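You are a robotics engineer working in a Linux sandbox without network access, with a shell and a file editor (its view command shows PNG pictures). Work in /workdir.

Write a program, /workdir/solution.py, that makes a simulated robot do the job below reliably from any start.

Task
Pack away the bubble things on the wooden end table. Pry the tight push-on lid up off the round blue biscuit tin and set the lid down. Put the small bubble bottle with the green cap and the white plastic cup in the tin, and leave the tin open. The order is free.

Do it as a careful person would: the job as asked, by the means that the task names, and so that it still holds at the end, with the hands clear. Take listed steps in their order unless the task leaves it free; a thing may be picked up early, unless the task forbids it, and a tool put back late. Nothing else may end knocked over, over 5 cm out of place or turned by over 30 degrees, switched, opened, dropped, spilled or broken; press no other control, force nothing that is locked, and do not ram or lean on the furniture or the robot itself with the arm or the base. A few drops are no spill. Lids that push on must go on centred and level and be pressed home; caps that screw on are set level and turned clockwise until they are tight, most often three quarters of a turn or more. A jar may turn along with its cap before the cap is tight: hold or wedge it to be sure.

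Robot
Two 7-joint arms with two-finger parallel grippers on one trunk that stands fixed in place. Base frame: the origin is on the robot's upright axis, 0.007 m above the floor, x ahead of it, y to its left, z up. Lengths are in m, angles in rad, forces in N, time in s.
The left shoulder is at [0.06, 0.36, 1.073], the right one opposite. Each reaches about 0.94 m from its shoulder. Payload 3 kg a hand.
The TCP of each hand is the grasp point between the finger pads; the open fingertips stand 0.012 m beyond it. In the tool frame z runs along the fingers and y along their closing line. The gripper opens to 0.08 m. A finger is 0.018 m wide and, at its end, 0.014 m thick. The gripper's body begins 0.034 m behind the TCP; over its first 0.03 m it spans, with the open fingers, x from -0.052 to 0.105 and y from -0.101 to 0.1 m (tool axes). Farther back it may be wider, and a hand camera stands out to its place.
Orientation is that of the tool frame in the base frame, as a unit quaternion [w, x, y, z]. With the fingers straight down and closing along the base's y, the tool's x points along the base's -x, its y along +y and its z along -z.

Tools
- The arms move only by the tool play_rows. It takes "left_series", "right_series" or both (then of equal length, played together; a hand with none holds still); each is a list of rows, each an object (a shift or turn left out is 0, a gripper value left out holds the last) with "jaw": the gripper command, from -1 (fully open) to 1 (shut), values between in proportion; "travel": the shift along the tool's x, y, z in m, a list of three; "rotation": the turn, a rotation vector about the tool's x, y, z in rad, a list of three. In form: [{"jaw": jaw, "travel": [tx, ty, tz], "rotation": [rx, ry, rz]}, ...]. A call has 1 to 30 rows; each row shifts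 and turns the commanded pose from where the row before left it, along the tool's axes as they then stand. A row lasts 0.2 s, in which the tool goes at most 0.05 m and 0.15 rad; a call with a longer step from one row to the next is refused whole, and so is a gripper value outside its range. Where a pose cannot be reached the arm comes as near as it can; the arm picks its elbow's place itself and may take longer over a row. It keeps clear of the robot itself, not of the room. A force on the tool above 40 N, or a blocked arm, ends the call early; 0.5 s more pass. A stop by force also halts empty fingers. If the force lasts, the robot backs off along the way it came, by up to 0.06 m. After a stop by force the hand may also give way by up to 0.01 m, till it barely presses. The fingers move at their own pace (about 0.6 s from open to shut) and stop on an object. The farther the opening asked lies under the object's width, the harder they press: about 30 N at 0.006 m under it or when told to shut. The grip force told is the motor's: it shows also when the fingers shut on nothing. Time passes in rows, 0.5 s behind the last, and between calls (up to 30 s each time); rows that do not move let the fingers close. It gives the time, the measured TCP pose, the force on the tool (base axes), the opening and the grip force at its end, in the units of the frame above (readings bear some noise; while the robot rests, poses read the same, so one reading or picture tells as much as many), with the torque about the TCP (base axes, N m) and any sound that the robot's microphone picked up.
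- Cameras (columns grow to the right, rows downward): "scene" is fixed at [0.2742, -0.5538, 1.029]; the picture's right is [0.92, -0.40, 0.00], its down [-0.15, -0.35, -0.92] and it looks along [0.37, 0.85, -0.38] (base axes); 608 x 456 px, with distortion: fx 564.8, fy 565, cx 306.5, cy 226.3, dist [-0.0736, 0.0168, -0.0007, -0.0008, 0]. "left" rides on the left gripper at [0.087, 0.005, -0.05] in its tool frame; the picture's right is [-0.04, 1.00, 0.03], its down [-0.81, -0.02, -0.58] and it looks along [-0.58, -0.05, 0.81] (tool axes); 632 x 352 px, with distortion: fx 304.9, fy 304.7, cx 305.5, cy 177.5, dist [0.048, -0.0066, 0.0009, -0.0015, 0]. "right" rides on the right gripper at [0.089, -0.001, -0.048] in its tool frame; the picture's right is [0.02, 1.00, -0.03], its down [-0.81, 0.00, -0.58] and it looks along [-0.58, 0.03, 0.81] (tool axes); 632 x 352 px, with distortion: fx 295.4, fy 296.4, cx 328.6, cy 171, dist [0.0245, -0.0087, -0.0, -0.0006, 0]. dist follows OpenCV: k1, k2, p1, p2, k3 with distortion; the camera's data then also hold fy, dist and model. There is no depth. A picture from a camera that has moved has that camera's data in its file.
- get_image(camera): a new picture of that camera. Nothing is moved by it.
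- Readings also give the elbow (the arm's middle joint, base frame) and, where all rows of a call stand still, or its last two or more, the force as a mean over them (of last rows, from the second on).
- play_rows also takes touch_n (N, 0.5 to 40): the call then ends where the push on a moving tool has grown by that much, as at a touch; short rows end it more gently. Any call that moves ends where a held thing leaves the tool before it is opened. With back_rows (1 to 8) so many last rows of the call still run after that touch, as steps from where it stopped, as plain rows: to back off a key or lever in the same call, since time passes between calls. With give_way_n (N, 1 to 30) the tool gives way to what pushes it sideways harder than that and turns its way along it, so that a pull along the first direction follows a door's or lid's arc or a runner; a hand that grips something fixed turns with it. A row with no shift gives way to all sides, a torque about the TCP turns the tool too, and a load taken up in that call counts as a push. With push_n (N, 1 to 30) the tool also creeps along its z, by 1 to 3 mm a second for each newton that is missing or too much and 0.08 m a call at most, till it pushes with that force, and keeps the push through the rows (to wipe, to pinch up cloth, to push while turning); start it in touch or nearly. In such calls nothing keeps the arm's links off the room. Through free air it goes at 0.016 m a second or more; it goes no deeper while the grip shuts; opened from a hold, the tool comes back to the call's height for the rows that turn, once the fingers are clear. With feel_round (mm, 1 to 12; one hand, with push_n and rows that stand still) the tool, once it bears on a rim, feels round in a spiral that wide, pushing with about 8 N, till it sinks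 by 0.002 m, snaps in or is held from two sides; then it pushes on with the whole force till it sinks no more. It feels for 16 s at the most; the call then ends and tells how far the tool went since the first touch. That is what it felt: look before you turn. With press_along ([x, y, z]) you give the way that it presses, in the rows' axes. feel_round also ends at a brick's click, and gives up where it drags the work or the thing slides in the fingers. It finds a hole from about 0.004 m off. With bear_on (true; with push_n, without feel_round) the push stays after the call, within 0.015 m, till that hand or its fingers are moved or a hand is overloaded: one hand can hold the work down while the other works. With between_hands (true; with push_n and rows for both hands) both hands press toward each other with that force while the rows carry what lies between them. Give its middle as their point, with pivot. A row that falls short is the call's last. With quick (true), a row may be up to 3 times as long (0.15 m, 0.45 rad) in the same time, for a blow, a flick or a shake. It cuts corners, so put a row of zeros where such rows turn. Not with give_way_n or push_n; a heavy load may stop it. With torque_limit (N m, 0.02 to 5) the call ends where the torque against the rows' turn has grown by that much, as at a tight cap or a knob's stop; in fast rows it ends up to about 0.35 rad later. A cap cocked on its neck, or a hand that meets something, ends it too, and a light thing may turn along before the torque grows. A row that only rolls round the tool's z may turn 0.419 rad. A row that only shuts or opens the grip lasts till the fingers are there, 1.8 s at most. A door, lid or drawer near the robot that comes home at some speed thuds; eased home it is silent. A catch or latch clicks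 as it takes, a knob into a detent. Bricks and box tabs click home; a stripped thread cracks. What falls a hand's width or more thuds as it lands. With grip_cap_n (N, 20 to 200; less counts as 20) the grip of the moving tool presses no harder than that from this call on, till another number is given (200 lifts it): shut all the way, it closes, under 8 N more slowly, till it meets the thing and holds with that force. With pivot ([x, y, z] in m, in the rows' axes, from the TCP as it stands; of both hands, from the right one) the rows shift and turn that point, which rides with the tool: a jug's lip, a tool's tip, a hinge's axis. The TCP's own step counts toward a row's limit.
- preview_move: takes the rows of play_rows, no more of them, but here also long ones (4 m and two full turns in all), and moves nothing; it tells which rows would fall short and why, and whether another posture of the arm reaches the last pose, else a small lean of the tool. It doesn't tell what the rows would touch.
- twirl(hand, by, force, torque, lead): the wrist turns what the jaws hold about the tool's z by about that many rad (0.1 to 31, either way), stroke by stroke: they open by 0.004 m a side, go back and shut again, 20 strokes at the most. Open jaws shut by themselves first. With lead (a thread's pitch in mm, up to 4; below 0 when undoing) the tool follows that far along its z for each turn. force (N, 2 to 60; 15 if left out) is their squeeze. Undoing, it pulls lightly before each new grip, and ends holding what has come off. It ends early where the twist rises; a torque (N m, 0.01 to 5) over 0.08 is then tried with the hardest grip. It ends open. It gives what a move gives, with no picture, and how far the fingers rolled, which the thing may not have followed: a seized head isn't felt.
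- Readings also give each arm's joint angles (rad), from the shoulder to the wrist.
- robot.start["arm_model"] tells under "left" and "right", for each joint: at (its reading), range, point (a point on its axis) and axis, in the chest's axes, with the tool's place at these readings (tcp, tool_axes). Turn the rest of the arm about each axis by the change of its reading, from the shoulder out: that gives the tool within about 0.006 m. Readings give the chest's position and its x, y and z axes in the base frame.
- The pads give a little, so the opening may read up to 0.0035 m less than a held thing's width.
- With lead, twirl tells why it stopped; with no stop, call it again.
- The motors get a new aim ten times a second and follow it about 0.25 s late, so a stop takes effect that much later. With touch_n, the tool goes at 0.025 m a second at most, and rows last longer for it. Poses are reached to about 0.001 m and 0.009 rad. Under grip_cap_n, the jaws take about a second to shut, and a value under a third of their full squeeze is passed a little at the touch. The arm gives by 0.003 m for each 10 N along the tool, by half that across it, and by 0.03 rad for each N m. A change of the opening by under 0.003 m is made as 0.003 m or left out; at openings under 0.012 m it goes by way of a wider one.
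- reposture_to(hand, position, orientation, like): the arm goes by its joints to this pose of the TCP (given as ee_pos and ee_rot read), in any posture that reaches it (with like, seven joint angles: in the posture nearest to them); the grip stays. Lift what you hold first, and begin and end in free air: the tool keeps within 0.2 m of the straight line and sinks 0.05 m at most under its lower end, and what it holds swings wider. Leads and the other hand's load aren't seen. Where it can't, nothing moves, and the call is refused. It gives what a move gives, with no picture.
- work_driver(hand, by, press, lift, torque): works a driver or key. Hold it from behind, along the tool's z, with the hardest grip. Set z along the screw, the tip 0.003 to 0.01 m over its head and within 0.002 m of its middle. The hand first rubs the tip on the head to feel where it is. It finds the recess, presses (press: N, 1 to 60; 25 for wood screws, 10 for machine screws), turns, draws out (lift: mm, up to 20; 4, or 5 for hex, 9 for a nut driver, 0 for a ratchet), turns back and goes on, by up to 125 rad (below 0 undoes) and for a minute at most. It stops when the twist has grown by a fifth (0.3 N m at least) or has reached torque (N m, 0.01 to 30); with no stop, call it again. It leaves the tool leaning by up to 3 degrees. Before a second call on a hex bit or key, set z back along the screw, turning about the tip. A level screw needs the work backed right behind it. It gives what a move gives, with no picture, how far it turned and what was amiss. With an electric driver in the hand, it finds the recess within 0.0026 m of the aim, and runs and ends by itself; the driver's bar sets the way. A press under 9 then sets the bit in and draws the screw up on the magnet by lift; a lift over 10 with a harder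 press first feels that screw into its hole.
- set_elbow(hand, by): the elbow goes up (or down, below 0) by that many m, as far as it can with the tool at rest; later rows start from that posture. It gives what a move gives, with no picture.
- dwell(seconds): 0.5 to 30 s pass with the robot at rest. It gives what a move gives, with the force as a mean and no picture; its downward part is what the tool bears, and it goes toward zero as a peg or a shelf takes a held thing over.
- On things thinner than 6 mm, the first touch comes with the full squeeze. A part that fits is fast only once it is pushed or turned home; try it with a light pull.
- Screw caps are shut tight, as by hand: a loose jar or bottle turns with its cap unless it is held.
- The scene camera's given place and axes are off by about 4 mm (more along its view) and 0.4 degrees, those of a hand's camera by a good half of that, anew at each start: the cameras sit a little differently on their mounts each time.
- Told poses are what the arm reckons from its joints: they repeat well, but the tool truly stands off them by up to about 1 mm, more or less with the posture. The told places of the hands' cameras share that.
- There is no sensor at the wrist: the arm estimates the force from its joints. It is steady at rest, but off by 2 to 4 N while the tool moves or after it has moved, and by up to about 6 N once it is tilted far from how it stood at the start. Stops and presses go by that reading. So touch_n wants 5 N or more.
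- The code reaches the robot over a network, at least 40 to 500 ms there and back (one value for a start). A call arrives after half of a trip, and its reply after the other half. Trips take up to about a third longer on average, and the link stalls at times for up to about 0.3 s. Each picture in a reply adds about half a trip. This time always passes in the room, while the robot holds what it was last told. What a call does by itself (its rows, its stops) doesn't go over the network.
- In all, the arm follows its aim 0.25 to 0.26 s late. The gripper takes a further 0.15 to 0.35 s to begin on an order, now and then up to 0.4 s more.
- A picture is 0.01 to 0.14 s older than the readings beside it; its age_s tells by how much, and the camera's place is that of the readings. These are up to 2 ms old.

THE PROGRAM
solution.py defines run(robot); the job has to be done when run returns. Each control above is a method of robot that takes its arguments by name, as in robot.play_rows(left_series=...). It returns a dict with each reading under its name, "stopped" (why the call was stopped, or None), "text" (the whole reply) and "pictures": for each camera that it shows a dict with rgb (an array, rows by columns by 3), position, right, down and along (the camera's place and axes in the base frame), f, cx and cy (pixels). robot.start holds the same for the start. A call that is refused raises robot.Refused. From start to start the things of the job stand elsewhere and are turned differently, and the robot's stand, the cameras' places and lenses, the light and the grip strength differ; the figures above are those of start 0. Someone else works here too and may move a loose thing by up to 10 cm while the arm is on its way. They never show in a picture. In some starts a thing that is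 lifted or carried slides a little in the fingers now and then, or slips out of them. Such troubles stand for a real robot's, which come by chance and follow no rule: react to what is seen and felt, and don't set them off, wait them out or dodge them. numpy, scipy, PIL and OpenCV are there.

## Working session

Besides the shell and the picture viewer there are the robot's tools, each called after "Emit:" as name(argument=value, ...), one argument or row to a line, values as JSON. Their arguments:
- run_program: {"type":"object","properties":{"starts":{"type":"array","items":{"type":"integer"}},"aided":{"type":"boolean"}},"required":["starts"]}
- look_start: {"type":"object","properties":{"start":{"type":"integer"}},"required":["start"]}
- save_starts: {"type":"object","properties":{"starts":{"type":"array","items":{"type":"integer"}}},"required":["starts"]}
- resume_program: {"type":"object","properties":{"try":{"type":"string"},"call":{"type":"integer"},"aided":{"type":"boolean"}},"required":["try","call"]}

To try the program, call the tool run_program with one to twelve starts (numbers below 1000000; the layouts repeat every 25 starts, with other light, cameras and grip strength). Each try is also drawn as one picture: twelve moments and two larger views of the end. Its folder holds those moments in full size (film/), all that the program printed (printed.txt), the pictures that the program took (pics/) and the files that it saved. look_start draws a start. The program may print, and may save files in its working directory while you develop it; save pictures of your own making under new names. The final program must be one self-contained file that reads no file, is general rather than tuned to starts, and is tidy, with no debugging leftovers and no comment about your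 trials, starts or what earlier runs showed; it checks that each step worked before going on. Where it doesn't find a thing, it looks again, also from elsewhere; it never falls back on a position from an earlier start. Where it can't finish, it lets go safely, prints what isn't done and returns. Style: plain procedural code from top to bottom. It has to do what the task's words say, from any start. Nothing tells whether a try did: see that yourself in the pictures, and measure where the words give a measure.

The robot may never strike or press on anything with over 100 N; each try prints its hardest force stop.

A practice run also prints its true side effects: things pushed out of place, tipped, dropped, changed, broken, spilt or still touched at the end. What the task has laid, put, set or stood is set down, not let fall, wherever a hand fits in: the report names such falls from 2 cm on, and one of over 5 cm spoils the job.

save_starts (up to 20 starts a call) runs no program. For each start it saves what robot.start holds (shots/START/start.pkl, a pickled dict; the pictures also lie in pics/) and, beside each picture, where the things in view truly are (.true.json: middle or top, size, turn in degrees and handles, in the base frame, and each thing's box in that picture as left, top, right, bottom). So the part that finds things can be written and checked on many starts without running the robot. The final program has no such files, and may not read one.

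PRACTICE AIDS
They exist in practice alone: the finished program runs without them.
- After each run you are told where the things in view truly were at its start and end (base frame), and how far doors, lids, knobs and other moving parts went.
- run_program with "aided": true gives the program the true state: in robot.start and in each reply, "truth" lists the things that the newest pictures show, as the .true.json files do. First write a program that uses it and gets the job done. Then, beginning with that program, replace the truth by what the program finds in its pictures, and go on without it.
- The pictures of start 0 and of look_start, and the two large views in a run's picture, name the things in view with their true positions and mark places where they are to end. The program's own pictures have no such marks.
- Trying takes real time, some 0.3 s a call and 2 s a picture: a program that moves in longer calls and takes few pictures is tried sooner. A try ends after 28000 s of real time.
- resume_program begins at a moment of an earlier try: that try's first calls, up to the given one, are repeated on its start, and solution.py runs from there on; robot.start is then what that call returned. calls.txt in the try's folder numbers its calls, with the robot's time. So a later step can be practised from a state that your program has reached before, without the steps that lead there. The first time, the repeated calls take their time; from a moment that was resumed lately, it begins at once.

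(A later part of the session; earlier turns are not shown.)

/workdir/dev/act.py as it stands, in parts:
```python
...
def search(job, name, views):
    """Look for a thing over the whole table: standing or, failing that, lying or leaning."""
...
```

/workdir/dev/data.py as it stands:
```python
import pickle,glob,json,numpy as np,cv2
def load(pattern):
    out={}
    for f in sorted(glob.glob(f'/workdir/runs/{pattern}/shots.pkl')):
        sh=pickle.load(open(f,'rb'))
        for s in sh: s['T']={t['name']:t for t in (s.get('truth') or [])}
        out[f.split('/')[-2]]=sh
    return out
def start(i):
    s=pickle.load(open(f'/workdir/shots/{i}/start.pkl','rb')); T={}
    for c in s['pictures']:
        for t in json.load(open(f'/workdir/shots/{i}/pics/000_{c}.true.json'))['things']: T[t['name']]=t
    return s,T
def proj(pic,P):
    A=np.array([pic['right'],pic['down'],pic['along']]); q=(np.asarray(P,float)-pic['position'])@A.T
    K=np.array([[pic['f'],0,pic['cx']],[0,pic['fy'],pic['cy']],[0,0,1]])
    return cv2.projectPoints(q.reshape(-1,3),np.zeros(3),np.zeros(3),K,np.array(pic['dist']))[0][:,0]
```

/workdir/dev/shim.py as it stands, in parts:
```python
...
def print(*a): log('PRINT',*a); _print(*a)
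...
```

```bash
cd /workdir && sed -n 381,800p dev/act.py
```

```text
def free_spots(job, name, goal):
    """Feet at which the thing could be set down, and the room it has there."""
    place, axis = goal
    points, top = lean_to(axis).apply(outline(name)), HANDLING[name]["height"]
    if place == "in the tin":
        rings = np.vstack([radius * level(SPINS[::2]) for radius in (0.04, 0.048)])
        feet = job["things"]["tin"]["foot"] + TIN_FLOOR * UP + rings
        return feet, room_among_things(job, name, feet[:, None] + points)
    feet = grid(job["table"]["foot"] - points[:, 2].min() * UP, (0.26, 0.26, 0), 0.007 if name == "lid" else 0.02)
    edge = np.minimum(inset(job, feet), inset(job, feet + top * axis)) - (0.072 if name == "lid" else 0.04)
    free = (edge > 0) & (from_tin(job, feet) > TIN_RADIUS + SHAPES[name][0][1])
    feet, room = feet[free], np.minimum(room_among_things(job, name, feet[free, None] + points), edge[free])
    if name == "lid":
        return feet, room
    # The hand has to get at it again: from any side if it stands, and by a grip that can stand it up if it lies.
    if axis[2] == 1:
        return feet, room / 4
    holds = [hold for hand in SHOULDERS for angle in np.radians([75, -75])
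             for hold in ranked_holds(job, name, hand, (top, angle, 0.0), feet, axis, room / 2, 0.7)]
    return np.reshape([hold["foot"] for hold in holds], (-1, 3)), np.array([hold["room"] - 0.004 for hold in holds])


def ranked_plans(job, name, goal):
    """Ways to pick the thing up and bring it to the goal, the best first."""
    thing, (feet, room), plans = job["things"][name], free_spots(job, name, goal), []
    for hand in SHOULDERS:
        for grip in grips(job, name):
            picks = ranked_holds(job, name, hand, grip, thing["foot"][None], thing["axis"], [AMPLE_ROOM])
            places = picks and ranked_holds(job, name, hand, grip, feet, goal[1], room)
            if places:
                merits = [picks[0]["merit"], places[0]["merit"]]
                liking = 0.002 * (hand == job["hand"]) - 0.003 * job["misses"].count((name, hand, grip))
                plans.append({"name": name, "goal": goal, "hand": hand, "grip": grip,
                              "pick": picks[0], "place": places[0], "room": min(picks[0]["room"], places[0]["room"]),
                              "merit": min(merits) + 0.25 * sum(merits) + liking})
    return sorted(plans, key=lambda plan: -plan["merit"])


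def possible_plans(job, names):
    """Plans for these things, one by one: the most direct ones first, but those with hardly any room last."""
    cramped = []
    for rank in range(max(len(goals(job, name)) for name in names)):
        plans = [plan for name in names for goal in goals(job, name)[rank:rank + 1]
                 for plan in ranked_plans(job, name, goal)[:6]]
        cramped += [plan for plan in plans if plan["room"] < 0.005]
        yield from [plan for plan in plans if plan["room"] >= 0.01]
        yield from [plan for plan in plans if 0.005 <= plan["room"] < 0.01]
    yield from cramped


def choose_plan(job, names):
    """What to do next, if anything can be done. The lid comes first."""
    names = [name for name in (["lid"] if "lid" in names else names) if name not in job["unseen"]]
    safe = job["table"]["foot"][2] + TRAVEL_HEIGHT
    for plan in possible_plans(job, names) if names else ():
        use_hand(job, plan["hand"])
        pick, place = plan["pick"]["pose"], plan["place"]["pose"]
        if in_reach(job, [raised(pick, safe), pick, raised(pick, safe), raised(place, safe), place]):
            return plan
    return None


# ---------------------------------------------------------------- handling

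def open_hand(job):
    play(job, [{"jaw": -1}])
    job["picked from"] = None


def is_held(job, name):
    """Whether the thing is still between the fingers; after a stop they first get time to close."""
    if job["reading"]["stopped"]:
        job["reading"] = job["robot"].dwell(seconds=0.8)
    least, most = HANDLING[name]["widths"]
    return least < job["reading"][job["hand"] + "_width"] < most


def carry(job, name, pose, step=0.025):
    """Move with a load, going on after a stop as long as the load is there."""
    for _ in range(3):
        arrived = move(job, pose, step)
        if not is_held(job, name):
            return False
        if arrived:
            return True
    raise RuntimeError(f"the arm can't carry the {name} where it has to go")


def line_up(job, plan):
    """Hover over the thing until two close looks agree. Gives the gripping pose and the views, if it is there."""
    name = plan["name"]
    rise = 0.004 if name == "lid" else 0.0
    for looks in range(5):
        known = job["things"][name]
        pose = holding_poses(name, plan["grip"], known["foot"][None], known["axis"], [plan["pick"]["spin"]])[0]
        if not travel(job, backed_off(pose, HANDLING[name]["hover"])):
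            break
        views = look(job, job["hand"])
        seen = search_near(job, views, known, rise)
        moved = seen["foot"] - known["foot"] + plan["grip"][0] * (seen["axis"] - known["axis"])
        if seen["score"] < (SEEN if is_upright(known) else PARTLY_SEEN) or np.linalg.norm(moved) > 0.018:
            break
        job["things"][name] = seen
        if looks and np.linalg.norm(moved) < 0.003 + rise:
            return shifted(pose, moved), views
    return None, None


def touch_lid(job, pose, views):
    """Bring the fingertips down beside the knob. The touch tells the true height, and with it the knob's place."""
    short, lid = feel_down(job, pose, 0.02), job["things"]["lid"]
    if abs(short) > 0.015:
        return False
    if is_upright(lid):
        for thing in [job["table"], *job["things"].values()]:
            thing["foot"] = thing["foot"] + (short + 0.001) * UP
        job["things"]["lid"] = polish("lid", views, lid["foot"], lid["axis"], (0.003, 0.003, 0), 0.0)
    return move(job, shifted(backed_off(tool_pose(job), 0.001), job["things"]["lid"]["foot"] - lid["foot"]))


def take(job, plan):
    """Close the fingers on the thing, and tell whether they hold it."""
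    name = plan["name"]
    pose, views = line_up(job, plan)
    if pose is None:
        print(f"The {name} isn't where it was seen; looking again.")
        return False
    if name == "lid":
        ready = touch_lid(job, pose, views)
    else:
        # After a finger has met the thing on the way down, the next tries go a little to either side.
        pose = shifted(pose, (0, 0.003, -0.003)[job["bumps"] % 3] * tool_axes(pose)[:, 1])
        ready = feel_down(job, pose, 0.0) < 0.005
        job["bumps"] = 0 if ready else job["bumps"] + 1
        seen = search_near(job, look(job, job["hand"]), job["things"][name])
        ready = ready and (seen["score"] < SEEN or np.linalg.norm(seen["foot"] - job["things"][name]["foot"]) < 0.012)
    if ready:
        job["picked from"] = tool_pose(job)
        play(job, [{"jaw": 1}], grip_cap_n=HANDLING[name]["force"])
        if is_held(job, name):
            return True
        open_hand(job)
    print(f"No hold on the {name}; looking again.")
    move(job, backed_off(pose, HANDLING[name]["hover"]), 0.02)
    return False


def tin_stands(view, foot):
    """Whether the view shows the tin's blue wall just above the table."""
    sight = view["eye"] - foot
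    wall = foot + TIN_RADIUS * level(np.arctan2(sight[1], sight[0]) + np.linspace(-0.8, 0.8, 15)) + 0.02 * UP
    return sample(view["colours"]["bluish"], project(view, wall)[None]).mean() > 0.4


def pry(job):
    """Lever the gripped lid up on one side and lift it off, more steeply each time if the tin comes along."""
    seated, tin = tool_pose(job), job["things"]["tin"]
    tin["foot"] = job["things"]["lid"]["foot"] - LID_SEAT * UP
    for angle in (0.04, 0.08, -0.08, 0.14):
        levered = seated + [0, 0, LID_RADIUS * abs(angle), 0, 0, angle]
        if not (carry(job, "lid", levered, 0.002) and carry(job, "lid", shifted(seated, 0.04 * UP), 0.008)):
            return False
        if any(tin_stands(view, tin["foot"]) for view in look(job, OTHER[job["hand"]], "scene")):
            return True
        feel_down(job, seated, 0.003)
    raise RuntimeError("the lid won't come off the tin")


def grip_as_seen(job, name, grip, views):
    """The grip as it is now: the same one, unless the thing has plainly swung round in the fingers."""
    pose = tool_pose(job)
    heights, angles = np.meshgrid(grip[0] + np.arange(-0.012, 0.025, 0.004), grip[1] + np.radians(np.arange(-72, 73, 3)))
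    heights, angles = heights.reshape(-1, 1), angles.reshape(-1, 1)
    x, _, z = tool_axes(pose).T
    axes = -np.sin(angles) * x - np.cos(angles) * z
    each = scores(name, views, pose[:3] + grip[2] * z - heights * axes, axes, 0.005)
    total, swung = each.sum(axis=0), abs(angles[:, 0] - grip[1]) > 0.16
    i = np.argmax(total)
    if swung[i] and each[:, i].max() > SEEN and total[i] > 1.1 * total[~swung].max():
        return heights[i, 0], angles[i, 0], grip[2]
    return grip


def others_moved(job, name, views):
    """Check on the things that aren't in the hand, note any that stands elsewhere now, and tell whether one did."""
    moved = False
    for other, known in job["things"].items():
        if other != name:
            seen = search_near(job, views, known)
            before = scores(known["shape"], views, known["foot"][None], known["axis"], 0.006).sum()
            if seen["score"] > 0.55 and seen["total"] > before + 0.4 and np.linalg.norm(seen["foot"] - known["foot"]) > 0.012:
                job["things"][other], moved = seen, True
    return moved


def carry_over(job, name, grip, pose):
    """Carry the thing to above the pose, no higher than it takes to clear everything on the way."""
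    points = np.vstack([hand_points()[::2], held_points(name, grip)])
    start = tool_pose(job)
    for z in max(pose[2], job["picked from"][2]) + np.arange(0.04, 0.2, 0.01):
        path = in_world(points, np.linspace(raised(start, z), raised(pose, z), 16))
        if min(room_among_things(job, name, path).min(), path[..., 2].min() - job["table"]["foot"][2]) > 0.025:
            break
    return carry(job, name, raised(start, z), 0.02) and carry(job, name, raised(pose, z))


def choose_place(job, plan, grip, blocked):
    """The planned goal, or else another, and the pose for it, away from the poses that were found blocked."""
    name, safe = plan["name"], job["table"]["foot"][2] + TRAVEL_HEIGHT
    for goal in [plan["goal"], *goals(job, name)]:
        feet, room = free_spots(job, name, goal)
        holds = ranked_holds(job, name, job["hand"], grip, feet, goal[1], room)
        poses = [h["pose"] for h in holds if all(np.linalg.norm((h["pose"] - b)[:2]) > 0.025 for b in blocked)]
        for pose in poses[:60:5]:
            if in_reach(job, [raised(tool_pose(job), safe), raised(pose, safe), pose]):
                return goal, pose
    raise RuntimeError(f"there is no place to set the {name} down")


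def put(job, plan):
    """Set the held thing down and let go. Tells whether it was still in the hand until then."""
    name, grip, blocked = plan["name"], plan["grip"], []
    for _ in range(6):
        goal, pose = choose_place(job, plan, grip, blocked)
        if not carry_over(job, name, grip, pose):
            return False
        views = look(job, job["hand"], OTHER[job["hand"]], "scene")
        planned, grip = grip, grip_as_seen(job, name, grip, views)
        if others_moved(job, name, views[1:]) or grip != planned:
            print(f"Something has shifted; choosing the {name}'s place anew.")
            continue
        above = tool_pose(job)
        short = feel_down(job, pose, 0.018)
        if not is_held(job, name):
            return False
        if short < 0.03:
            open_hand(job)
            print(f"Set the {name} down {goal[0]}.")
            move(job, backed_off(tool_pose(job), 0.06), 0.025)
            return True
        blocked.append(pose)
        if not carry(job, name, above):
            return False
    raise RuntimeError(f"the {name} can't be set down")


def let_go_safely(job):
    """Set back what is in the hand where it came from, and lift the hand clear."""
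    if job["table"] is not None:
        safe = job["table"]["foot"][2] + TRAVEL_HEIGHT
        if job["picked from"] is not None:
            move(job, raised(tool_pose(job), safe), 0.02)
            move(job, raised(job["picked from"], safe), 0.025)
            feel_down(job, job["picked from"], 0.01)
            open_hand(job)
        move(job, raised(tool_pose(job), safe), 0.025)


# ---------------------------------------------------------------- the job

def unfinished(job):
    """The things that haven't been set down by the hand and then seen standing where they belong."""
    names = []
    for name in ("lid", "cup", "bottle"):
        if name in job["set down"] and name not in job["unseen"] and is_upright(job["things"][name]):
            apart = from_tin(job, job["things"][name]["foot"])
            if apart > 0.18 if name == "lid" else apart < 0.08:
                continue
        names.append(name)
    return names


def run(robot):
    job = {"robot": robot, "reading": robot.start, "hand": "left", "table": None, "things": {}, "unseen": [],
           "set down": set(), "picked from": None, "bumps": 0, "misses": [],
           "bearings": {hand: heading(hand, np.array(robot.start[hand + "_ee_pos"])) for hand in SHOULDERS}}
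    try:
        find_table(job)
        survey(job)
        for _ in range(14):
            plan = choose_plan(job, unfinished(job))
            if plan is None:
                break
            name = plan["name"]
            if take(job, plan):
                job["set down"].discard(name)
                on_tin = name == "lid" and from_tin(job, job["things"]["lid"]["foot"]) < 0.025
                if (not on_tin or pry(job)) and put(job, plan):
                    job["set down"].add(name)
                else:
                    print(f"The {name} has slipped out of the fingers; looking for it.")
                    open_hand(job)
            else:
                job["misses"].append((name, plan["hand"], plan["grip"]))
            survey(job)
    except (RuntimeError, robot.Refused) as problem:
        print("Stopping:", problem)
        let_go_safely(job)
    for name in unfinished(job):
        print(f"Not done: the {name} hasn't been set down {'on the table' if name == 'lid' else 'in the tin'}.")
    if not unfinished(job):
        print("Done: the lid lies on the table, and the cup and the bottle stand in the open tin.")
```

```bash
cd /workdir && cat dev/shim.py dev/x_drop.py dev/build.sh dev/ed.py; ls; ls dev
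```

```text
# ---- development logging only
import pickle, time
_run, _search, _near, _gas, _choose, _feel, _scores = run, search, search_near, grip_as_seen, choose_plan, feel_down, scores
LOG=[]; TRUE={}; SHOTS=[]; JOB={}
KEY={'cup':'plastic cup','bottle':'bubble bottle','tin':'biscuit tin','lid':'lid'}
np.set_printoptions(precision=3,suppress=True,linewidth=200)
def log(*a):
    with open('log.txt','a') as f: f.write(f"{JOB.get('clock',0):6.1f} "+' '.join(str(x) for x in a)+'\n')
def err(name,th):
    t=TRUE.get(KEY[name])
    o=f"{name} {th['foot']} ax {th['axis']} score {th['score']:.2f} total {th['total']:.2f}"
    if t:
        mid=th['foot']+th['axis']*{'cup':.045,'bottle':.068,'tin':.0425,'lid':.016}[name]
        o+=f" ERR {np.round(1000*(mid-t['centre']),1)} tilt {t['tilt']}"
    return o
def search(job,name,views):
    t=time.process_time(); r=_search(job,name,views); log('search',len(views),err(name,r),'%.1fs'%(time.process_time()-t)); return r
def search_near(job,views,known,rise=0.):
    r=_near(job,views,known,rise); log('near',len(views),err(known['shape'][:3].replace('bot','bottle'),r)); return r
def grip_as_seen(job,name,grip,views):
    r=_gas(job,name,grip,views); t=TRUE.get(KEY[name],{}); log('grip',name,np.array(grip),'->',np.array(r),'true tilt',t.get('tilt'),'rel',np.array(t.get('centre',[0,0,0]))-tool_pose(job)[:3]); return r
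def choose_plan(job,names):
    t=time.process_time(); r=_choose(job,names); log('PLAN',names,r and (r['name'],r['goal'][0][3:],'%.1f'%r['goal'][1][2],r['hand'],int(round(np.degrees(r['grip'][1]))),r['grip'][2],str(r['pick']['pose']),'%.3f'%r['pick']['room'],str(r['place']['pose']),'%.3f'%r['place']['room']),'table',job['table']['foot'],'%.2f'%job['table']['score'],'%.1fs'%(time.process_time()-t)); return r
def feel_down(job,pose,beyond):
    r=_feel(job,pose,beyond); log('feel',pose,'short %.4f'%r); return r
_tl=touch_lid
def touch_lid(job,pose,views):
    r=_tl(job,pose,views); log('near',9,err('lid',job['things']['lid'])); return r
_ts=tin_stands
def tin_stands(view,foot):
    r=_ts(view,foot); log('stands',r,_ts(view,foot-0.04*UP)); return r
class Spy:
    def __init__(s,r): s.r=r; s.start=r.start; s.Refused=r.Refused
    def __getattr__(s,n):
        def call(**k):
            o=getattr(s.r,n)(**k)
            if 'clock' in o: JOB['clock']=o['clock']; JOB['last']={a:b for a,b in o.items() if a not in('pictures','truth','text')}
            for t in o.get('truth') or []: TRUE[t['name']]=t
            if n=='get_image': SHOTS.append(dict(tag=str(JOB.get('clock')),cam=k['camera'],pic=o['pictures'][k['camera']],truth=o.get('truth'),state=JOB.get('last')))
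            if n=='preview_move' and 'short' in o['text']: log('preview',o['text'][:150])
            if n=='play_rows':
                h='left' if 'left_series' in k else 'right'; rows=k[h+'_series']
                snd=[l for l in o['text'].split('\n') if 'heard' in l]
                if o['stopped'] or snd or 'jaw' in rows[0]: log('  play',h,len(rows),rows[0].get('jaw'),o[h+'_ee_pos'],'w',o[h+'_width'],'F',o[h+'_contact_force'],(o['stopped'] or '')[:90],snd)
            return o
        return call
_print=print
def print(*a): log('PRINT',*a); _print(*a)
def run(robot):
    try: (globals().get('prepare') or (lambda r:None))(robot); _run(Spy(robot))
    finally: pickle.dump(SHOTS,open('shots.pkl','wb'))

_co=carry_over; DROP={'names':['cup'],'done':False}
def carry_over(job,name,grip,pose):
    rng=np.random.default_rng(int(job['robot'].start['pictures']['left']['f']*1000))
    if DROP['done'] or name!=rng.choice(DROP['names']): return _co(job,name,grip,pose)
    DROP['done']=True; s=tool_pose(job); z=s[2]+(0.115 if name!='lid' else 0.02); carry(job,name,raised(s,z),0.02)
    a,b=raised(s,z),raised(pose,z); fr=rng.uniform(.1,1.); rows=rows_through([a,a+fr*(b-a)],.02,.12)
    rows[max(0,len(rows)-3)]['jaw']=-1; play(job,rows); log('DROP',name,fr); job['robot'].dwell(seconds=1.); return False
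cd /workdir; cat dev/see.py dev/act.py > dev/core.py; cat dev/core.py dev/shim.py $1 > solution.py; python3 -m pyflakes dev/core.py 2>/dev/null; python3 -c "import ast;ast.parse(open('solution.py').read())"
class F:
    def __init__(s,p): s.p='/workdir/dev/'+p; s.t=open(s.p).read()
    def rep(s,o,n):
        assert s.t.count(o)==1,(s.t.count(o),o); s.t=s.t.replace(o,n)
    def span(s,a,b,n):
        assert s.t.count(a)==1,(s.t.count(a),a); i=s.t.index(a); j=s.t.index(b,i+1); s.t=s.t[:i]+n+s.t[j:]
    def save(s): open(s.p,'w').write(s.t)
dev
pics
runs
shots
solution.py
start0
act.py
act_v1.py
act_v2.py
aided1.py
build.sh
col.py
core.py
data.py
ed.py
lib.py
m_left_0.png
m_left_18.png
m_left_9.png
m_right_0.png
m_right_18.png
m_right_9.png
m_scene_0.png
m_scene_18.png
m_scene_9.png
mc.py
mc2.py
mont.py
prev.py
prof.py
see.py
see_old.py
see_v1.py
see_v2.py
shim.py
stats.py
sum.py
t1.py
t10.py
t11.py
t12.py
t13.py
t14.py
t2.py
t3.py
t4.py
t5.py
t6.py
t7.py
t8.py
t9.py
x_drop.py
x_reach.py
z.png
```

```bash
cd /workdir && ls runs | tail -30; d=$(ls -d runs/015*422*); cut -c1-260 $d/log.txt | sed -n 1,110p
```

```text
013_start224
013_start300
013_start301
013_start302
013_start303
013_start304
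013_start305
013_start306
013_start307
013_start308
013_start309
013_start318
014_start400
014_start401
014_start402
014_start403
014_start404
014_start405
014_start410
014_start411
014_start412
014_start413
015_start414
015_start415
015_start416
015_start417
015_start419
015_start420
015_start421
015_start422
   8.8 search 3 tin [0.6   0.209 0.531] ax [0. 0. 1.] score 0.89 total 2.50 ERR [ 1.1  0.2 -3.4] tilt 0 0.3s
   8.8 search 3 lid [0.6   0.21  0.602] ax [0. 0. 1.] score 0.88 total 2.60 ERR [ 1.   0.9 -4.9] tilt 0 0.5s
   8.8 search 3 bottle [0.705 0.033 0.531] ax [0. 0. 1.] score 0.76 total 2.20 ERR [ 0.7 -2.3 -3.9] tilt 0 0.6s
   8.8 search 3 cup [ 0.598 -0.027  0.531] ax [0. 0. 1.] score 0.88 total 2.37 ERR [-0.  -2.4 -3.9] tilt 0 0.3s
   8.8 PLAN ['lid', 'cup', 'bottle'] ('lid', 'the table', '1.0', 'left', 12, 0.0, '[ 0.6    0.21   0.633 -0.349 -0.209  0.   ]', '0.020', '[ 0.807  0.278  0.562 -0.349 -0.209  0.   ]', '0.017') table [0.639 0.18  0.531] 0.80 0.2s
  14.6 near 1 lid [0.601 0.208 0.602] ax [0. 0. 1.] score 0.58 total 0.58 ERR [ 1.6 -1.5 -4.9] tilt 0
  15.9 near 1 lid [0.599 0.208 0.602] ax [0. 0. 1.] score 0.60 total 0.60 ERR [ 0.1 -1.  -4.9] tilt 0
  21.8   play left 30 None [0.5998, 0.2082, 0.6385] w 0.08 F [-0.6, 1.9, 1.9] stopped in row 24 (left hand): the force on the tool changed by as much as was asked; the  []
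  23.1   play left 13 None [0.5996, 0.2082, 0.6385] w 0.08 F [-0.1, 0.8, 2.6] stopped in row 3 (left hand): the force on the tool changed by as much as was asked; the c []
  23.1 feel [ 0.599  0.208  0.633 -0.349 -0.209  0.   ] short 0.0054
  24.0 near 9 lid [0.599 0.208 0.609] ax [0. 0. 1.] score 0.60 total 0.60 ERR [ 0.1 -0.9  1.5] tilt 0
  25.5   play left 1 1 [0.5986, 0.2085, 0.639] w 0.0202 F [0.5, -1.1, 1.6]  ['heard: pop']
  28.7 stands True False
  32.8 grip lid [0.031 0.209 0.   ] -> [0.031 0.209 0.   ] true tilt 1 rel [-0.     0.001 -0.017]
  32.8 near 2 tin [0.598 0.204 0.538] ax [0. 0. 1.] score 0.73 total 1.46 ERR [-0.8 -4.9  3. ] tilt 0
  32.8 near 2 bottle [0.702 0.032 0.538] ax [0. 0. 1.] score 0.59 total 1.17 ERR [-1.5 -3.4  2.5] tilt 0
  32.8 near 2 cup [ 0.597 -0.028  0.538] ax [0. 0. 1.] score 0.78 total 1.56 ERR [-0.7 -2.8  2.5] tilt 0
  40.8   play left 30 None [0.8083, 0.2776, 0.5684] w 0.0202 F [-1.1, -0.8, 1.0] stopped in row 30 (left hand): the force on the tool changed by as much as was asked; the  []
  40.8 feel [ 0.807  0.278  0.568 -0.349 -0.209  0.   ] short -0.0001
  44.0   play left 1 -1 [0.8074, 0.2778, 0.5685] w 0.08 F [0.0, -1.5, 0.9]  []
  44.0 PRINT Set the lid down on the table.
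  50.3 search 3 tin [0.597 0.209 0.537] ax [0. 0. 1.] score 0.73 total 2.04 ERR [-1.7  0.1  3. ] tilt 0 0.3s
  50.3 search 3 lid [0.808 0.277 0.537] ax [0. 0. 1.] score 0.68 total 1.53 ERR [ 1.3 -1.4  1.5] tilt 0 0.3s
  50.3 search 3 bottle [0.703 0.033 0.537] ax [0. 0. 1.] score 0.78 total 2.03 ERR [-0.7 -2.2  2.5] tilt 0 0.6s
  50.3 search 3 cup [ 0.597 -0.027  0.537] ax [0. 0. 1.] score 0.92 total 2.46 ERR [-0.6 -2.3  2.5] tilt 0 0.3s
  50.3 PLAN ['cup', 'bottle'] ('cup', 'the tin', '1.0', 'left', 8, 0.0, '[ 0.597 -0.027  0.613 -0.349 -0.14   0.   ]', '0.020', '[ 0.635  0.195  0.617 -0.349 -0.14   0.   ]', '0.018') table [0.639 0.18  0.537] 0.80 2.1s
  58.9 near 1 cup [ 0.645 -0.077  0.537] ax [0. 0. 1.] score 0.91 total 0.91 ERR [ 0.1 -2.   2.5] tilt 0
  58.9 PRINT The cup isn't where it was seen; looking again.
  64.1 search 3 tin [0.598 0.208 0.537] ax [0. 0. 1.] score 0.74 total 2.05 ERR [-1.4 -1.   3. ] tilt 0 0.2s
  64.1 search 3 lid [0.808 0.277 0.537] ax [0. 0. 1.] score 0.69 total 1.54 ERR [ 1.  -1.1  1.5] tilt 0 0.4s
  64.1 search 3 bottle [0.703 0.033 0.537] ax [0. 0. 1.] score 0.82 total 2.12 ERR [-0.5 -2.   2.5] tilt 0 0.6s
  64.1 search 3 cup [ 0.643 -0.076  0.537] ax [0. 0. 1.] score 0.82 total 2.33 ERR [-1.8 -1.3  2.5] tilt 0 0.3s
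  64.1 PLAN ['cup', 'bottle'] ('cup', 'the tin', '1.0', 'left', 0, 0.0, '[ 0.643 -0.076  0.613 -1.396  0.     0.   ]', '0.019', '[ 0.635  0.194  0.617 -0.349  0.     0.   ]', '0.016') table [0.639 0.18  0.537] 0.80 1.8s
  73.6 near 1 cup [ 0.645 -0.078  0.537] ax [0. 0. 1.] score 0.94 total 0.94 ERR [ 0.2 -2.8  2.5] tilt 0
  75.6 near 1 cup [ 0.645 -0.076  0.537] ax [0. 0. 1.] score 0.95 total 0.95 ERR [-0.5 -0.7  2.5] tilt 0
  80.2 feel [ 0.645 -0.076  0.613 -1.396  0.     0.   ] short 0.0012
  80.2 near 1 cup [ 0.645 -0.076  0.537] ax [0. 0. 1.] score 0.81 total 0.81 ERR [-0.5 -0.9  2.5] tilt 0
  82.3   play left 1 1 [0.6445, -0.0763, 0.615] w 0.062 F [2.1, -1.0, 2.8]  []
  85.5   play left 2 -1 [0.6438, -0.0477, 0.7291] w 0.08 F [-1.8, -1.5, 1.2]  ['heard: thud']
  85.5 DROP cup 0.10266029927894497
  87.2 PRINT The cup has slipped out of the fingers; looking for it.
  88.0   play left 1 -1 [0.6437, -0.048, 0.7292] w 0.08 F [-2.0, -1.4, 1.2]  []
  93.1 search 3 tin [0.597 0.209 0.537] ax [0. 0. 1.] score 0.73 total 2.05 ERR [-1.7 -0.2  3. ] tilt 0 0.2s
  93.1 search 3 lid [0.808 0.276 0.537] ax [0. 0. 1.] score 0.68 total 1.52 ERR [ 0.8 -1.6  1.5] tilt 0 0.4s
  93.1 search 3 bottle [0.704 0.033 0.537] ax [0. 0. 1.] score 0.80 total 2.07 ERR [-0.5 -2.   2.5] tilt 0 0.6s
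  93.1 search 3 cup [ 0.642 -0.063  0.537] ax [0. 0. 1.] score 0.87 total 2.41 ERR [-1.2 -2.   2.5] tilt 0 0.3s
  93.1 PLAN ['cup', 'bottle'] ('cup', 'the tin', '1.0', 'left', 0, 0.0, '[ 0.642 -0.063  0.613  0.175 -0.     0.   ]', '0.019', '[ 0.635  0.195  0.617 -0.349  0.     0.   ]', '0.016') table [0.639 0.18  0.537] 0.80 1.8s
 101.3 near 1 cup [ 0.643 -0.062  0.537] ax [0. 0. 1.] score 0.96 total 0.96 ERR [-0.2 -1.1  2.5] tilt 0
 102.6 near 1 cup [ 0.643 -0.062  0.537] ax [0. 0. 1.] score 0.97 total 0.97 ERR [ 0.2 -1.   2.5] tilt 0
 107.1 feel [ 0.643 -0.062  0.613  0.175  0.     0.   ] short 0.0000
 107.1 near 1 cup [ 0.642 -0.062  0.537] ax [0. 0. 1.] score 0.82 total 0.82 ERR [-0.8 -1.1  2.5] tilt 0
 109.2   play left 1 1 [0.6428, -0.0617, 0.6133] w 0.0618 F [-0.6, -1.1, 1.5]  []
 114.8 grip cup [0.076 0.    0.   ] -> [0.076 0.    0.   ] true tilt 0 rel [ 0.     0.001 -0.033]
 114.8 near 2 tin [0.598 0.204 0.537] ax [0. 0. 1.] score 0.72 total 1.45 ERR [-1.5 -4.7  3. ] tilt 0
 114.8 near 2 lid [0.806 0.281 0.537] ax [0. 0. 1.] score 0.35 total 0.70 ERR [-1.5  3.3  1.5] tilt 0
 114.8 near 2 bottle [0.703 0.032 0.537] ax [0. 0. 1.] score 0.65 total 1.30 ERR [-1.4 -3.   2.5] tilt 0
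 125.3   play left 16 None [0.6345, 0.1948, 0.6178] w 0.0618 F [0.2, -1.9, 2.7] stopped in row 9 (left hand): the force on the tool changed by as much as was asked; the c []
 125.3 feel [ 0.635  0.195  0.617 -0.349  0.     0.   ] short 0.0003
 128.2   play left 1 -1 [0.6346, 0.1947, 0.6177] w 0.0798 F [0.3, -2.0, 2.5]  []
 128.2 PRINT Set the cup down in the tin.
 133.8 search 3 tin [0.597 0.208 0.537] ax [0. 0. 1.] score 0.74 total 2.05 ERR [-1.9 -0.8  3. ] tilt 0 0.3s
 133.8 search 3 lid [0.808 0.276 0.537] ax [0. 0. 1.] score 0.67 total 1.50 ERR [ 1.1 -1.6  1.5] tilt 0 0.3s
 133.8 search 3 bottle [0.703 0.033 0.537] ax [0. 0. 1.] score 0.83 total 2.13 ERR [-0.8 -1.9  2.5] tilt 0 0.5s
 133.8 search 3 cup [0.636 0.195 0.541] ax [0. 0. 1.] score 0.76 total 2.03 ERR [0.7 0.1 2.5] tilt 0 0.3s
 133.8 PLAN ['bottle'] ('bottle', 'the tin', '1.0', 'left', 0, 0.0, '[ 0.703  0.033  0.665 -0.524  0.     0.   ]', '0.020', '[ 0.552  0.225  0.669 -0.349  0.     0.   ]', '0.018') table [0.639 0.18  0.537] 0.80 1.0s
 140.8 near 1 bottle [0.705 0.033 0.537] ax [0. 0. 1.] score 0.85 total 0.85 ERR [ 1.1 -1.9  2.5] tilt 0
 142.1 near 1 bottle [0.705 0.033 0.537] ax [0. 0. 1.] score 0.85 total 0.85 ERR [ 1.1 -1.7  2.5] tilt 0
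 146.6 feel [ 0.705  0.033  0.665 -0.524  0.     0.   ] short 0.0007
 146.6 near 1 bottle [0.705 0.033 0.537] ax [0. 0. 1.] score 0.68 total 0.68 ERR [ 1.4 -2.2  2.5] tilt 0
 148.7   play left 1 1 [0.7057, 0.033, 0.666] w 0.0422 F [0.6, 0.6, 1.0]  []
 150.2   play left 7 None [0.7058, 0.0334, 0.7304] w 0.0323 F [-0.7, -0.3, -0.2] stopped in row 4 (left hand): the held thing left the tool; the commanded pose is now the  []
 151.7 PRINT The bottle has slipped out of the fingers; looking for it.
 153.2   play left 1 -1 [0.7054, 0.0332, 0.7305] w 0.08 F [-1.0, -0.6, 0.4]  []
 157.8 search 3 tin [0.597 0.209 0.537] ax [0. 0. 1.] score 0.73 total 2.04 ERR [-2.  -0.2  3. ] tilt 0 0.3s
 157.8 search 3 lid [0.808 0.277 0.537] ax [0. 0. 1.] score 0.66 total 1.48 ERR [ 1.3 -1.4  1.5] tilt 0 0.4s
 157.8 search 3 bottle [0.701 0.032 0.537] ax [0. 0. 1.] score 0.83 total 2.13 ERR [-0.2 -1.2  2.5] tilt 0 0.6s
 157.8 search 3 cup [0.636 0.195 0.541] ax [0. 0. 1.] score 0.76 total 2.03 ERR [1.  0.2 2.5] tilt 0 0.3s
 157.8 PLAN ['bottle'] ('bottle', 'the tin', '1.0', 'left', 0, 0.0, '[ 0.701  0.032  0.665 -0.524  0.     0.   ]', '0.020', '[ 0.552  0.225  0.669 -0.349  0.     0.   ]', '0.018') table [0.639 0.18  0.537] 0.80 1.0s
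 164.8 near 1 bottle [0.702 0.032 0.537] ax [0. 0. 1.] score 0.84 total 0.84 ERR [ 1.4 -1.3  2.5] tilt 0
 166.2 near 1 bottle [0.703 0.032 0.537] ax [0. 0. 1.] score 0.85 total 0.85 ERR [ 1.6 -1.5  2.5] tilt 0
 170.7 feel [ 0.703  0.032  0.665 -0.524  0.     0.   ] short 0.0003
 170.7 near 1 bottle [0.703 0.031 0.537] ax [0. 0. 1.] score 0.68 total 0.68 ERR [ 1.7 -1.5  2.5] tilt 0
 172.8   play left 1 1 [0.7027, 0.0319, 0.6657] w 0.0422 F [0.2, 0.0, -1.2]  []
 177.1   play left 10 None [0.6074, 0.1544, 0.7899] w 0.0205 F [1.1, -1.6, -0.9] stopped in row 7 (left hand): the held thing left the tool; the commanded pose is now the  ['heard: thud']
 178.5 PRINT The bottle has slipped out of the fingers; looking for it.
 180.0   play left 1 -1 [0.6072, 0.1544, 0.7898] w 0.08 F [0.7, -0.9, -0.3]  []
 182.9 search 3 tin [0.598 0.209 0.537] ax [0. 0. 1.] score 0.73 total 2.02 ERR [-1.5  0.1  3. ] tilt 0 0.3s
 182.9 search 3 lid [0.809 0.277 0.537] ax [0. 0. 1.] score 0.67 total 1.50 ERR [ 1.5 -1.4  1.5] tilt 0 0.4s
 182.9 search 3 bottle [0.645 0.104 0.566] ax [ 0.349 -0.937  0.   ] score 0.73 total 1.93 ERR [-0.5 -0.7  3.5] tilt 89 1.9s
 182.9 search 3 cup [0.636 0.196 0.541] ax [0. 0. 1.] score 0.77 total 2.07 ERR [0.6 0.6 2.5] tilt 0 0.3s
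 188.3 preview right hand would fall short: row 14, 15 (row 14: joint 5, 7 at its end (1 is at the shoulder); short by 0.033 m and 0.349 rad; another posture of the 
 188.3 preview right hand would fall short: row 14 (row 14: joint 2, 6 at its end (1 is at the shoulder); short by 0.042 m and 0.0 rad; another posture of the arm re
 188.3 preview right hand would fall short: row 13 (row 13: joint 2, 7 at its end (1 is at the shoulder); short by 0.114 m and 0.017 rad; another posture of the arm 
 188.3 preview right hand would fall short: row 13 (row 13: joint 2, 7 at its end (1 is at the shoulder); short by 0.112 m and 0.017 rad; another posture of the arm 
 188.3 PLAN ['bottle'] ('bottle', 'the table', '0.0', 'right', 90, 0.0, '[ 0.689 -0.016  0.566 -1.214 -0.     0.   ]', '0.016', '[ 0.407  0.121  0.565  2.642 -0.     0.   ]', '0.010') table [0.639 0.18  0.537] 0.80 1.3s
 196.2 near 1 bottle [0.641 0.107 0.566] ax [ 0.369 -0.929  0.   ] score 0.58 total 0.58 ERR [-2.9  2.4  3.5] tilt 89
 197.6 near 1 bottle [0.641 0.107 0.566] ax [ 0.372 -0.928  0.   ] score 0.64 total 0.64 ERR [-2.9  2.5  3.5] tilt 89
 202.1 feel [ 0.688 -0.012  0.566 -1.193  0.     0.   ] short 0.0005
 202.1 near 1 bottle [0.653 0.092 0.566] ax [ 0.337 -0.942  0.   ] score 0.23 total 0.23 ERR [  7.1 -13.3   3.5] tilt 89
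 204.6   play right 1 1 [0.6884, -0.0125, 0.566] w 0.0422 F [-0.9, -2.6, 0.4]  []
 215.0 grip bottle [0.128 1.571 0.   ] -> [0.124 1.309 0.   ] true tilt 81 rel [ 0.049 -0.027 -0.012]
 215.0 near 2 tin [0.598 0.214 0.537] ax [0. 0. 1.] score 0.72 total 1.44 ERR [-1.3  4.6  3. ] tilt 0
 215.0 near 2 lid [0.807 0.283 0.537] ax [0. 0. 1.] score 0.50 total 1.00 ERR [-0.5  4.8  1.5] tilt 0
 215.0 near 2 cup [0.632 0.201 0.541] ax [0. 0. 1.] score 0.81 total 1.63 ERR [-2.9  5.9  2.5] tilt 0
 215.0 PRINT Something has shifted; choosing the bottle's place anew.
 218.2 grip bottle [0.124 1.309 0.   ] -> [0.124 1.309 0.   ] true tilt 96 rel [ 0.05  -0.028  0.003]
 218.2 near 2 tin [0.599 0.209 0.537] ax [0. 0. 1.] score 0.70 total 1.40 ERR [-0.1 -0.1  3. ] tilt 0
 218.2 near 2 lid [0.806 0.283 0.537] ax [0. 0. 1.] score 0.50 total 1.01 ERR [-0.6  4.8  1.5] tilt 0
 218.2 near 2 cup [0.632 0.201 0.541] ax [0. 0. 1.] score 0.81 total 1.63 ERR [-3.   5.9  2.5] tilt 0
 223.5   play right 22 None [0.4296, 0.0996, 0.5633] w 0.0421 F [-0.4, 0.1, -2.7] stopped in row 16 (right hand): the force on the tool changed by as much as was asked; the []
```

```bash
cd /workdir && d=$(ls -d runs/015*422*); cut -c1-240 $d/log.txt | grep -v ' near \| search ' | sed -n 44,75p
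```

```text
 188.3 preview right hand would fall short: row 13 (row 13: joint 2, 7 at its end (1 is at the shoulder); short by 0.112 m and 0.017 rad; another posture of the arm 
 188.3 PLAN ['bottle'] ('bottle', 'the table', '0.0', 'right', 90, 0.0, '[ 0.689 -0.016  0.566 -1.214 -0.     0.   ]', '0.016', '[ 0.407  0.121  0.565  2.642 -0.     0.   ]', '0.010') table [0.639 0.18  0.537] 0.80 1.3s
 202.1 feel [ 0.688 -0.012  0.566 -1.193  0.     0.   ] short 0.0005
 204.6   play right 1 1 [0.6884, -0.0125, 0.566] w 0.0422 F [-0.9, -2.6, 0.4]  []
 215.0 grip bottle [0.128 1.571 0.   ] -> [0.124 1.309 0.   ] true tilt 81 rel [ 0.049 -0.027 -0.012]
 215.0 PRINT Something has shifted; choosing the bottle's place anew.
 218.2 grip bottle [0.124 1.309 0.   ] -> [0.124 1.309 0.   ] true tilt 96 rel [ 0.05  -0.028  0.003]
 223.5   play right 22 None [0.4296, 0.0996, 0.5633] w 0.0421 F [-0.4, 0.1, -2.7] stopped in row 16 (right hand): the force on the tool changed by as much as was asked; the []
 223.5 feel [0.431 0.099 0.565 2.642 0.262 0.   ] short -0.0022
 226.3   play right 1 -1 [0.4297, 0.0998, 0.5632] w 0.08 F [-0.1, 0.0, -0.8]  []
 226.3 PRINT Set the bottle down on the table.
 233.7 PLAN ['bottle'] ('bottle', 'the tin', '1.0', 'right', 75, 0.0, '[ 0.43   0.1    0.566  2.622  0.262 -0.   ]', '0.014', '[ 0.591  0.256  0.669  1.047 -1.309 -0.   ]', '0.006') table [0.639 0.18  0.537] 0.80 0.3s
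 249.2 feel [ 0.432  0.1    0.566  2.605  0.262 -0.   ] short 0.0003
 251.7   play right 1 1 [0.4322, 0.0998, 0.5659] w 0.0422 F [-0.5, -0.1, 0.7]  []
 261.2 grip bottle [0.128 1.309 0.   ] -> [0.128 1.309 0.   ] true tilt 2 rel [ 0.002  0.003 -0.059]
 268.7 feel [ 0.591  0.256  0.669  1.047 -1.309 -0.   ] short 0.0557
 270.0 preview right hand would fall short: row 2, 3 (row 2: joint 2, 6 at its end (1 is at the shoulder); short by 0.083 m and 0.524 rad; another posture of the arm
 270.0 preview right hand would fall short: row 2, 3 (row 2: joint 2, 6 at its end (1 is at the shoulder); short by 0.083 m and 0.524 rad; another posture of the arm
 270.0 preview right hand would fall short: row 2, 3, 4, 5 (row 2: joint 2, 6 at its end (1 is at the shoulder); short by 0.083 m and 0.401 rad; another posture of t
 270.0 preview right hand would fall short: row 2, 3, 4 (row 2: joint 2, 6 at its end (1 is at the shoulder); short by 0.114 m and 0.506 rad; another posture of the 
 270.0 preview right hand would fall short: row 2, 3, 4, 5 (row 2: joint 2, 6 at its end (1 is at the shoulder); short by 0.076 m and 0.401 rad; another posture of t
 270.0 preview right hand would fall short: row 2, 3, 4 (row 2: joint 2, 6 at its end (1 is at the shoulder); short by 0.111 m and 0.506 rad; another posture of the 
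 270.0 preview right hand would fall short: row 2, 3, 4, 5 (row 2: joint 2, 6 at its end (1 is at the shoulder); short by 0.084 m and 0.524 rad; another posture of t
 270.0 preview right hand would fall short: row 2, 3, 4 (row 2: joint 2, 6 at its end (1 is at the shoulder); short by 0.121 m and 0.506 rad; another posture of the 
 270.0 preview right hand would fall short: row 2, 3, 4, 5 (row 2: joint 2, 6 at its end (1 is at the shoulder); short by 0.089 m and 0.401 rad; another posture of t
 278.4 grip bottle [0.128 1.309 0.   ] -> [0.128 1.309 0.   ] true tilt 88 rel [ 0.05  -0.028 -0.004]
 289.6   play right 20 None [0.4268, 0.1014, 0.566] w 0.0422 F [0.7, -1.1, 0.3] stopped in row 13 (right hand): the force on the tool changed by as much as was asked; the []
 289.6 feel [0.427 0.101 0.565 2.642 0.262 0.   ] short 0.0005
 292.4   play right 1 -1 [0.4268, 0.1014, 0.5661] w 0.08 F [0.6, -1.0, 1.2]  []
 292.4 PRINT Set the bottle down on the table.
 299.9 PLAN ['bottle'] ('bottle', 'the tin', '1.0', 'right', 75, 0.0, '[ 0.426  0.103  0.566  2.629  0.262 -0.   ]', '0.014', '[ 0.591  0.256  0.669  1.047 -1.309 -0.   ]', '0.006') table [0.639 0.18  0.537] 0.80 0.3s
 315.4 feel [ 0.427  0.103  0.566  2.622  0.262 -0.   ] short 0.0006
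```

```bash
cd /workdir && cat dev/mc.py; python3 - <<'E'
import pickle
s=pickle.load(open('/workdir/shots/0/start.pkl','rb'))
import json
for k,v in s['arm_model']['right'].items(): print(k,v)
E
```

```text
import os; os.environ['OMP_NUM_THREADS']=os.environ['OPENBLAS_NUM_THREADS']='1'
import sys,time; sys.path.insert(0,'/workdir/dev')
from data import *; import core; from core import *
import collections,warnings,multiprocessing as mp; warnings.simplefilter('ignore')
np.set_printoptions(precision=3,suppress=True,linewidth=220)
def foot(T,n): t=T[n]; return np.array([*t['centre'][:2],t['foot_top_z'][0]])
def mk(i):
    s,T=start(i); c=foot(T,'biscuit tin'); ty=np.radians(T['biscuit tin']['yaw']+7)
    return {'misses':[],'hand':'left','table':{'foot':c+0.05*level(ty),'axis':level(ty)},'things':{'tin':{'foot':c,'axis':UP},'lid':{'foot':c+LID_SEAT*UP,'axis':UP},'cup':{'foot':foot(T,'plastic cup'),'axis':UP},'bottle':{'foot':foot(T,'bubble bottle'),'axis':UP}}}
def solve(job,todo):
    o=''; todo=list(todo)
    for _ in range(4):
        p=next(possible_plans(job,todo),None)
        if not p: break
        n=p['name']; job['hand']=p['hand']; job['things'][n]={'foot':in_world(held_points(n,p['grip'])[:1],p['place']['pose'][None])[0,0],'axis':p['goal'][1]}
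        o+=f" | {n[:3]}>{p['goal'][0][7:10] if p['goal'][1][2]>.9 else 'lie'} {p['hand'][0]}{np.degrees(p['grip'][1]):4.0f}{'s' if p['grip'][2] else ' '} {1000*p['pick']['room']:2.0f} {1000*p['place']['room']:2.0f}"
        if n=='lid' or 'tin' in p['goal'][0]: todo.remove(n)
        if not todo: return o
    return o+' FAIL'
def local(job,f): a=job['table']['axis']; l=f-job['table']['foot']; return np.array([l@a,l@np.cross(UP,a)])
def case(arg):
    kind,i=arg; rng=np.random.default_rng(i); job=mk(i%25); o=solve(job,['lid'])
    if kind=='plain': return f'{i:3}'+o+solve(job,['cup','bottle'])
    n=kind[1:]; f=job['things'][n]['foot']
    if kind[0]=='m':
        for _ in range(100):
            d=rng.uniform(.04,.1)*level(np.array(rng.uniform(0,6.283))); path=f+np.linspace(.3,1,5)[:,None]*d
            if inset(job,path[-1])>.04 and room_among_things(job,n,path[:,None]+outline(n)).min()>.003: break
        job['things'][n]={'foot':f+d,'axis':UP}
        return f'{i:3} {f+d}'+solve(job,['cup','bottle'])
    if n=='bottle': solve(job,['cup'])
    for _ in range(300):
        a=np.array(rng.uniform(-3.14,3.14)); ax=lying_axes(n,a); g=f+rng.uniform(-.04,.03)*level(a)+SHAPES[n][0][1]*UP; P=lean_to(ax).apply(outline(n))
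        ok=lambda g: inset(job,g+.06*ax)>.02 and room_among_things(job,n,(g+np.vstack([P,P[:13]+.05*ax]))[None])[0]>0
        if ok(g): break
    for _ in range(rng.integers(0,12)):
        q=g+.005*level(a+(-1)**i*np.pi/2)
        if ok(q): g=q
    job['things'][n]={'foot':g,'axis':ax}; top=g+HANDLING[n]['height']*ax; d=top-job['things']['tin']['foot']
    return f"{i:3} top {top[:2]} loc {local(job,top)} dir {np.degrees(a):4.0f} tin {from_tin(job,top):.3f} rad {unit(d[:2])@ax[:2]:5.2f}"+solve(job,[n] if n=='bottle' else ['cup','bottle'])
if __name__=='__main__':
    with mp.Pool(2) as P: R=P.map(case,[(sys.argv[1],i) for i in range(int(sys.argv[2]))],1)
    print(*[r for r in R if len(sys.argv)<4 or any(k in r for k in sys.argv[3:])],sep='\n'); print({k:sum(k in r for r in R) for k in('FAIL','>lie','bot>tab','cup>tab')},len(R))
at [0.28449, 0.36512, 0.07453, 2.05931, -0.03997, 0.7182, 0.38397]
range [[-2.86234, 2.86234], [-1.72788, 1.72788], [-2.86234, 2.86234], [0.10472, 3.03687], [-2.86234, 2.86234], [-0.57596, 3.12414], [-3.64774, 2.07694]]
point [[0.06, -0.36, 0.0], [0.06, -0.36, 0.0], [0.1683, -0.3283, 0.2952], [0.2403, -0.3009, 0.2658], [0.5334, -0.1858, 0.031], [0.5334, -0.1858, 0.031], [0.615, -0.1528, -0.0759]]
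axis [[0.0, 0.0, 1.0], [-0.2807, 0.9598, 0.0], [0.3427, 0.1002, 0.9341], [-0.3467, 0.9376, 0.0266], [0.6102, 0.247, -0.7527], [-0.3749, 0.9271, 0.0003], [0.0003, 0.0004, -1.0]]
slides [False, False, False, False, False, False, False]
tcp [0.6151, -0.1527, -0.1759]
tool_axes [[-1.0, -0.0004, -0.0003], [-0.0004, 1.0, 0.0004], [0.0003, 0.0004, -1.0]]
```

```bash
cd /workdir && grep -h ' search ' runs/01[0-5]*/log.txt | grep -v 'ax \[0. 0. 1.\]' | awk '{$1="";print}' | sed -E 's/ +/ /g' | python3 -c "
import sys,re
seen=set()
for l in sys.stdin:
    m=re.search(r'search (\d) (\w+) \[(.*?)\] ax \[(.*?)\] score ([\d.]+) total ([\d.]+)(?: ERR \[(.*?)\] tilt (\d+))?',l)
    k=(m[2],m[3][:4],m[1],m[5][:3])
    if k in seen: continue
    seen.add(k); print(m[1],m[2],'|',m[3],'|',m[4].split()[-1],m[5],m[6],'|',m[7],m[8])
"
```

```text
3 bottle | 0.578 0.199 0.522 | 1. 0.67 1.91 | -1. 2.5 -5.2 0
3 bottle | 0.689 0.013 0.569 | 0. 0.67 1.65 | -1.9 -0.3 3.4 89
3 bottle | 0.683 0.018 0.569 | 0. 0.70 2.06 | -7.5 4.9 3.4 89
3 bottle |  0.729 -0.022 0.552 | 0. 0.72 1.96 |  1.5 -1.3 1.5 89
3 bottle |  0.575 -0.025 0.552 | 0. 0.74 1.94 |  2. -0.1 1.5 89
3 bottle | 0.66 0.125 0.539 | 0.878 0.60 1.69 |  1.4 -1.2 -0.5 31
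3 bottle | 0.74 0.04 0.563 | 0. 0.65 1.69 | -0.2 1.4 2.5 89
3 bottle | 0.695 0.078 0.555 | 0. 0.76 1.59 | 0.8 0.7 2.9 89
3 bottle |  0.691 -0.056 0.555 | 0. 0.80 2.00 |  1.6 -1.6 2.9 89
3 cup | 0.654 0.074 0.55  | 0.112 0.84 2.51 | -1.4 1.2 1.  84
3 cup | 0.653 0.073 0.55  | 0.111 0.91 2.66 | -1.6 -0.2 0.9 84
3 cup | 0.578 0.035 0.55  | 0.112 0.93 2.72 | -1. 0.5 0.9 84
5 cup | 0.553 0.245 0.558 | 0.966 0.49 1.54 |  -3.5 428.1 339.1 83
4 cup | 0.597 0.216 0.55  | 0.884 0.48 1.44 |  16.1 379.6 327.8 83
3 cup | 0.595 0.029 0.554 | 0.113 0.53 1.20 |  2.1 0.5 -2.3 84
3 cup | 0.6 0.039 0.556 | 0.475 0.55 1.23 |  0.3 3.8 16.7 84
3 bottle | 0.645 0.104 0.566 | 0. 0.73 1.93 | -0.5 -0.7 3.5 89
3 bottle | 0.541 0.036 0.566 | 0. 0.80 1.83 | 0.1 0.1 3.5 89
3 bottle | 0.537 0.04 0.566 | 0. 0.81 1.88 | -0. -0.2 3.5 89
```

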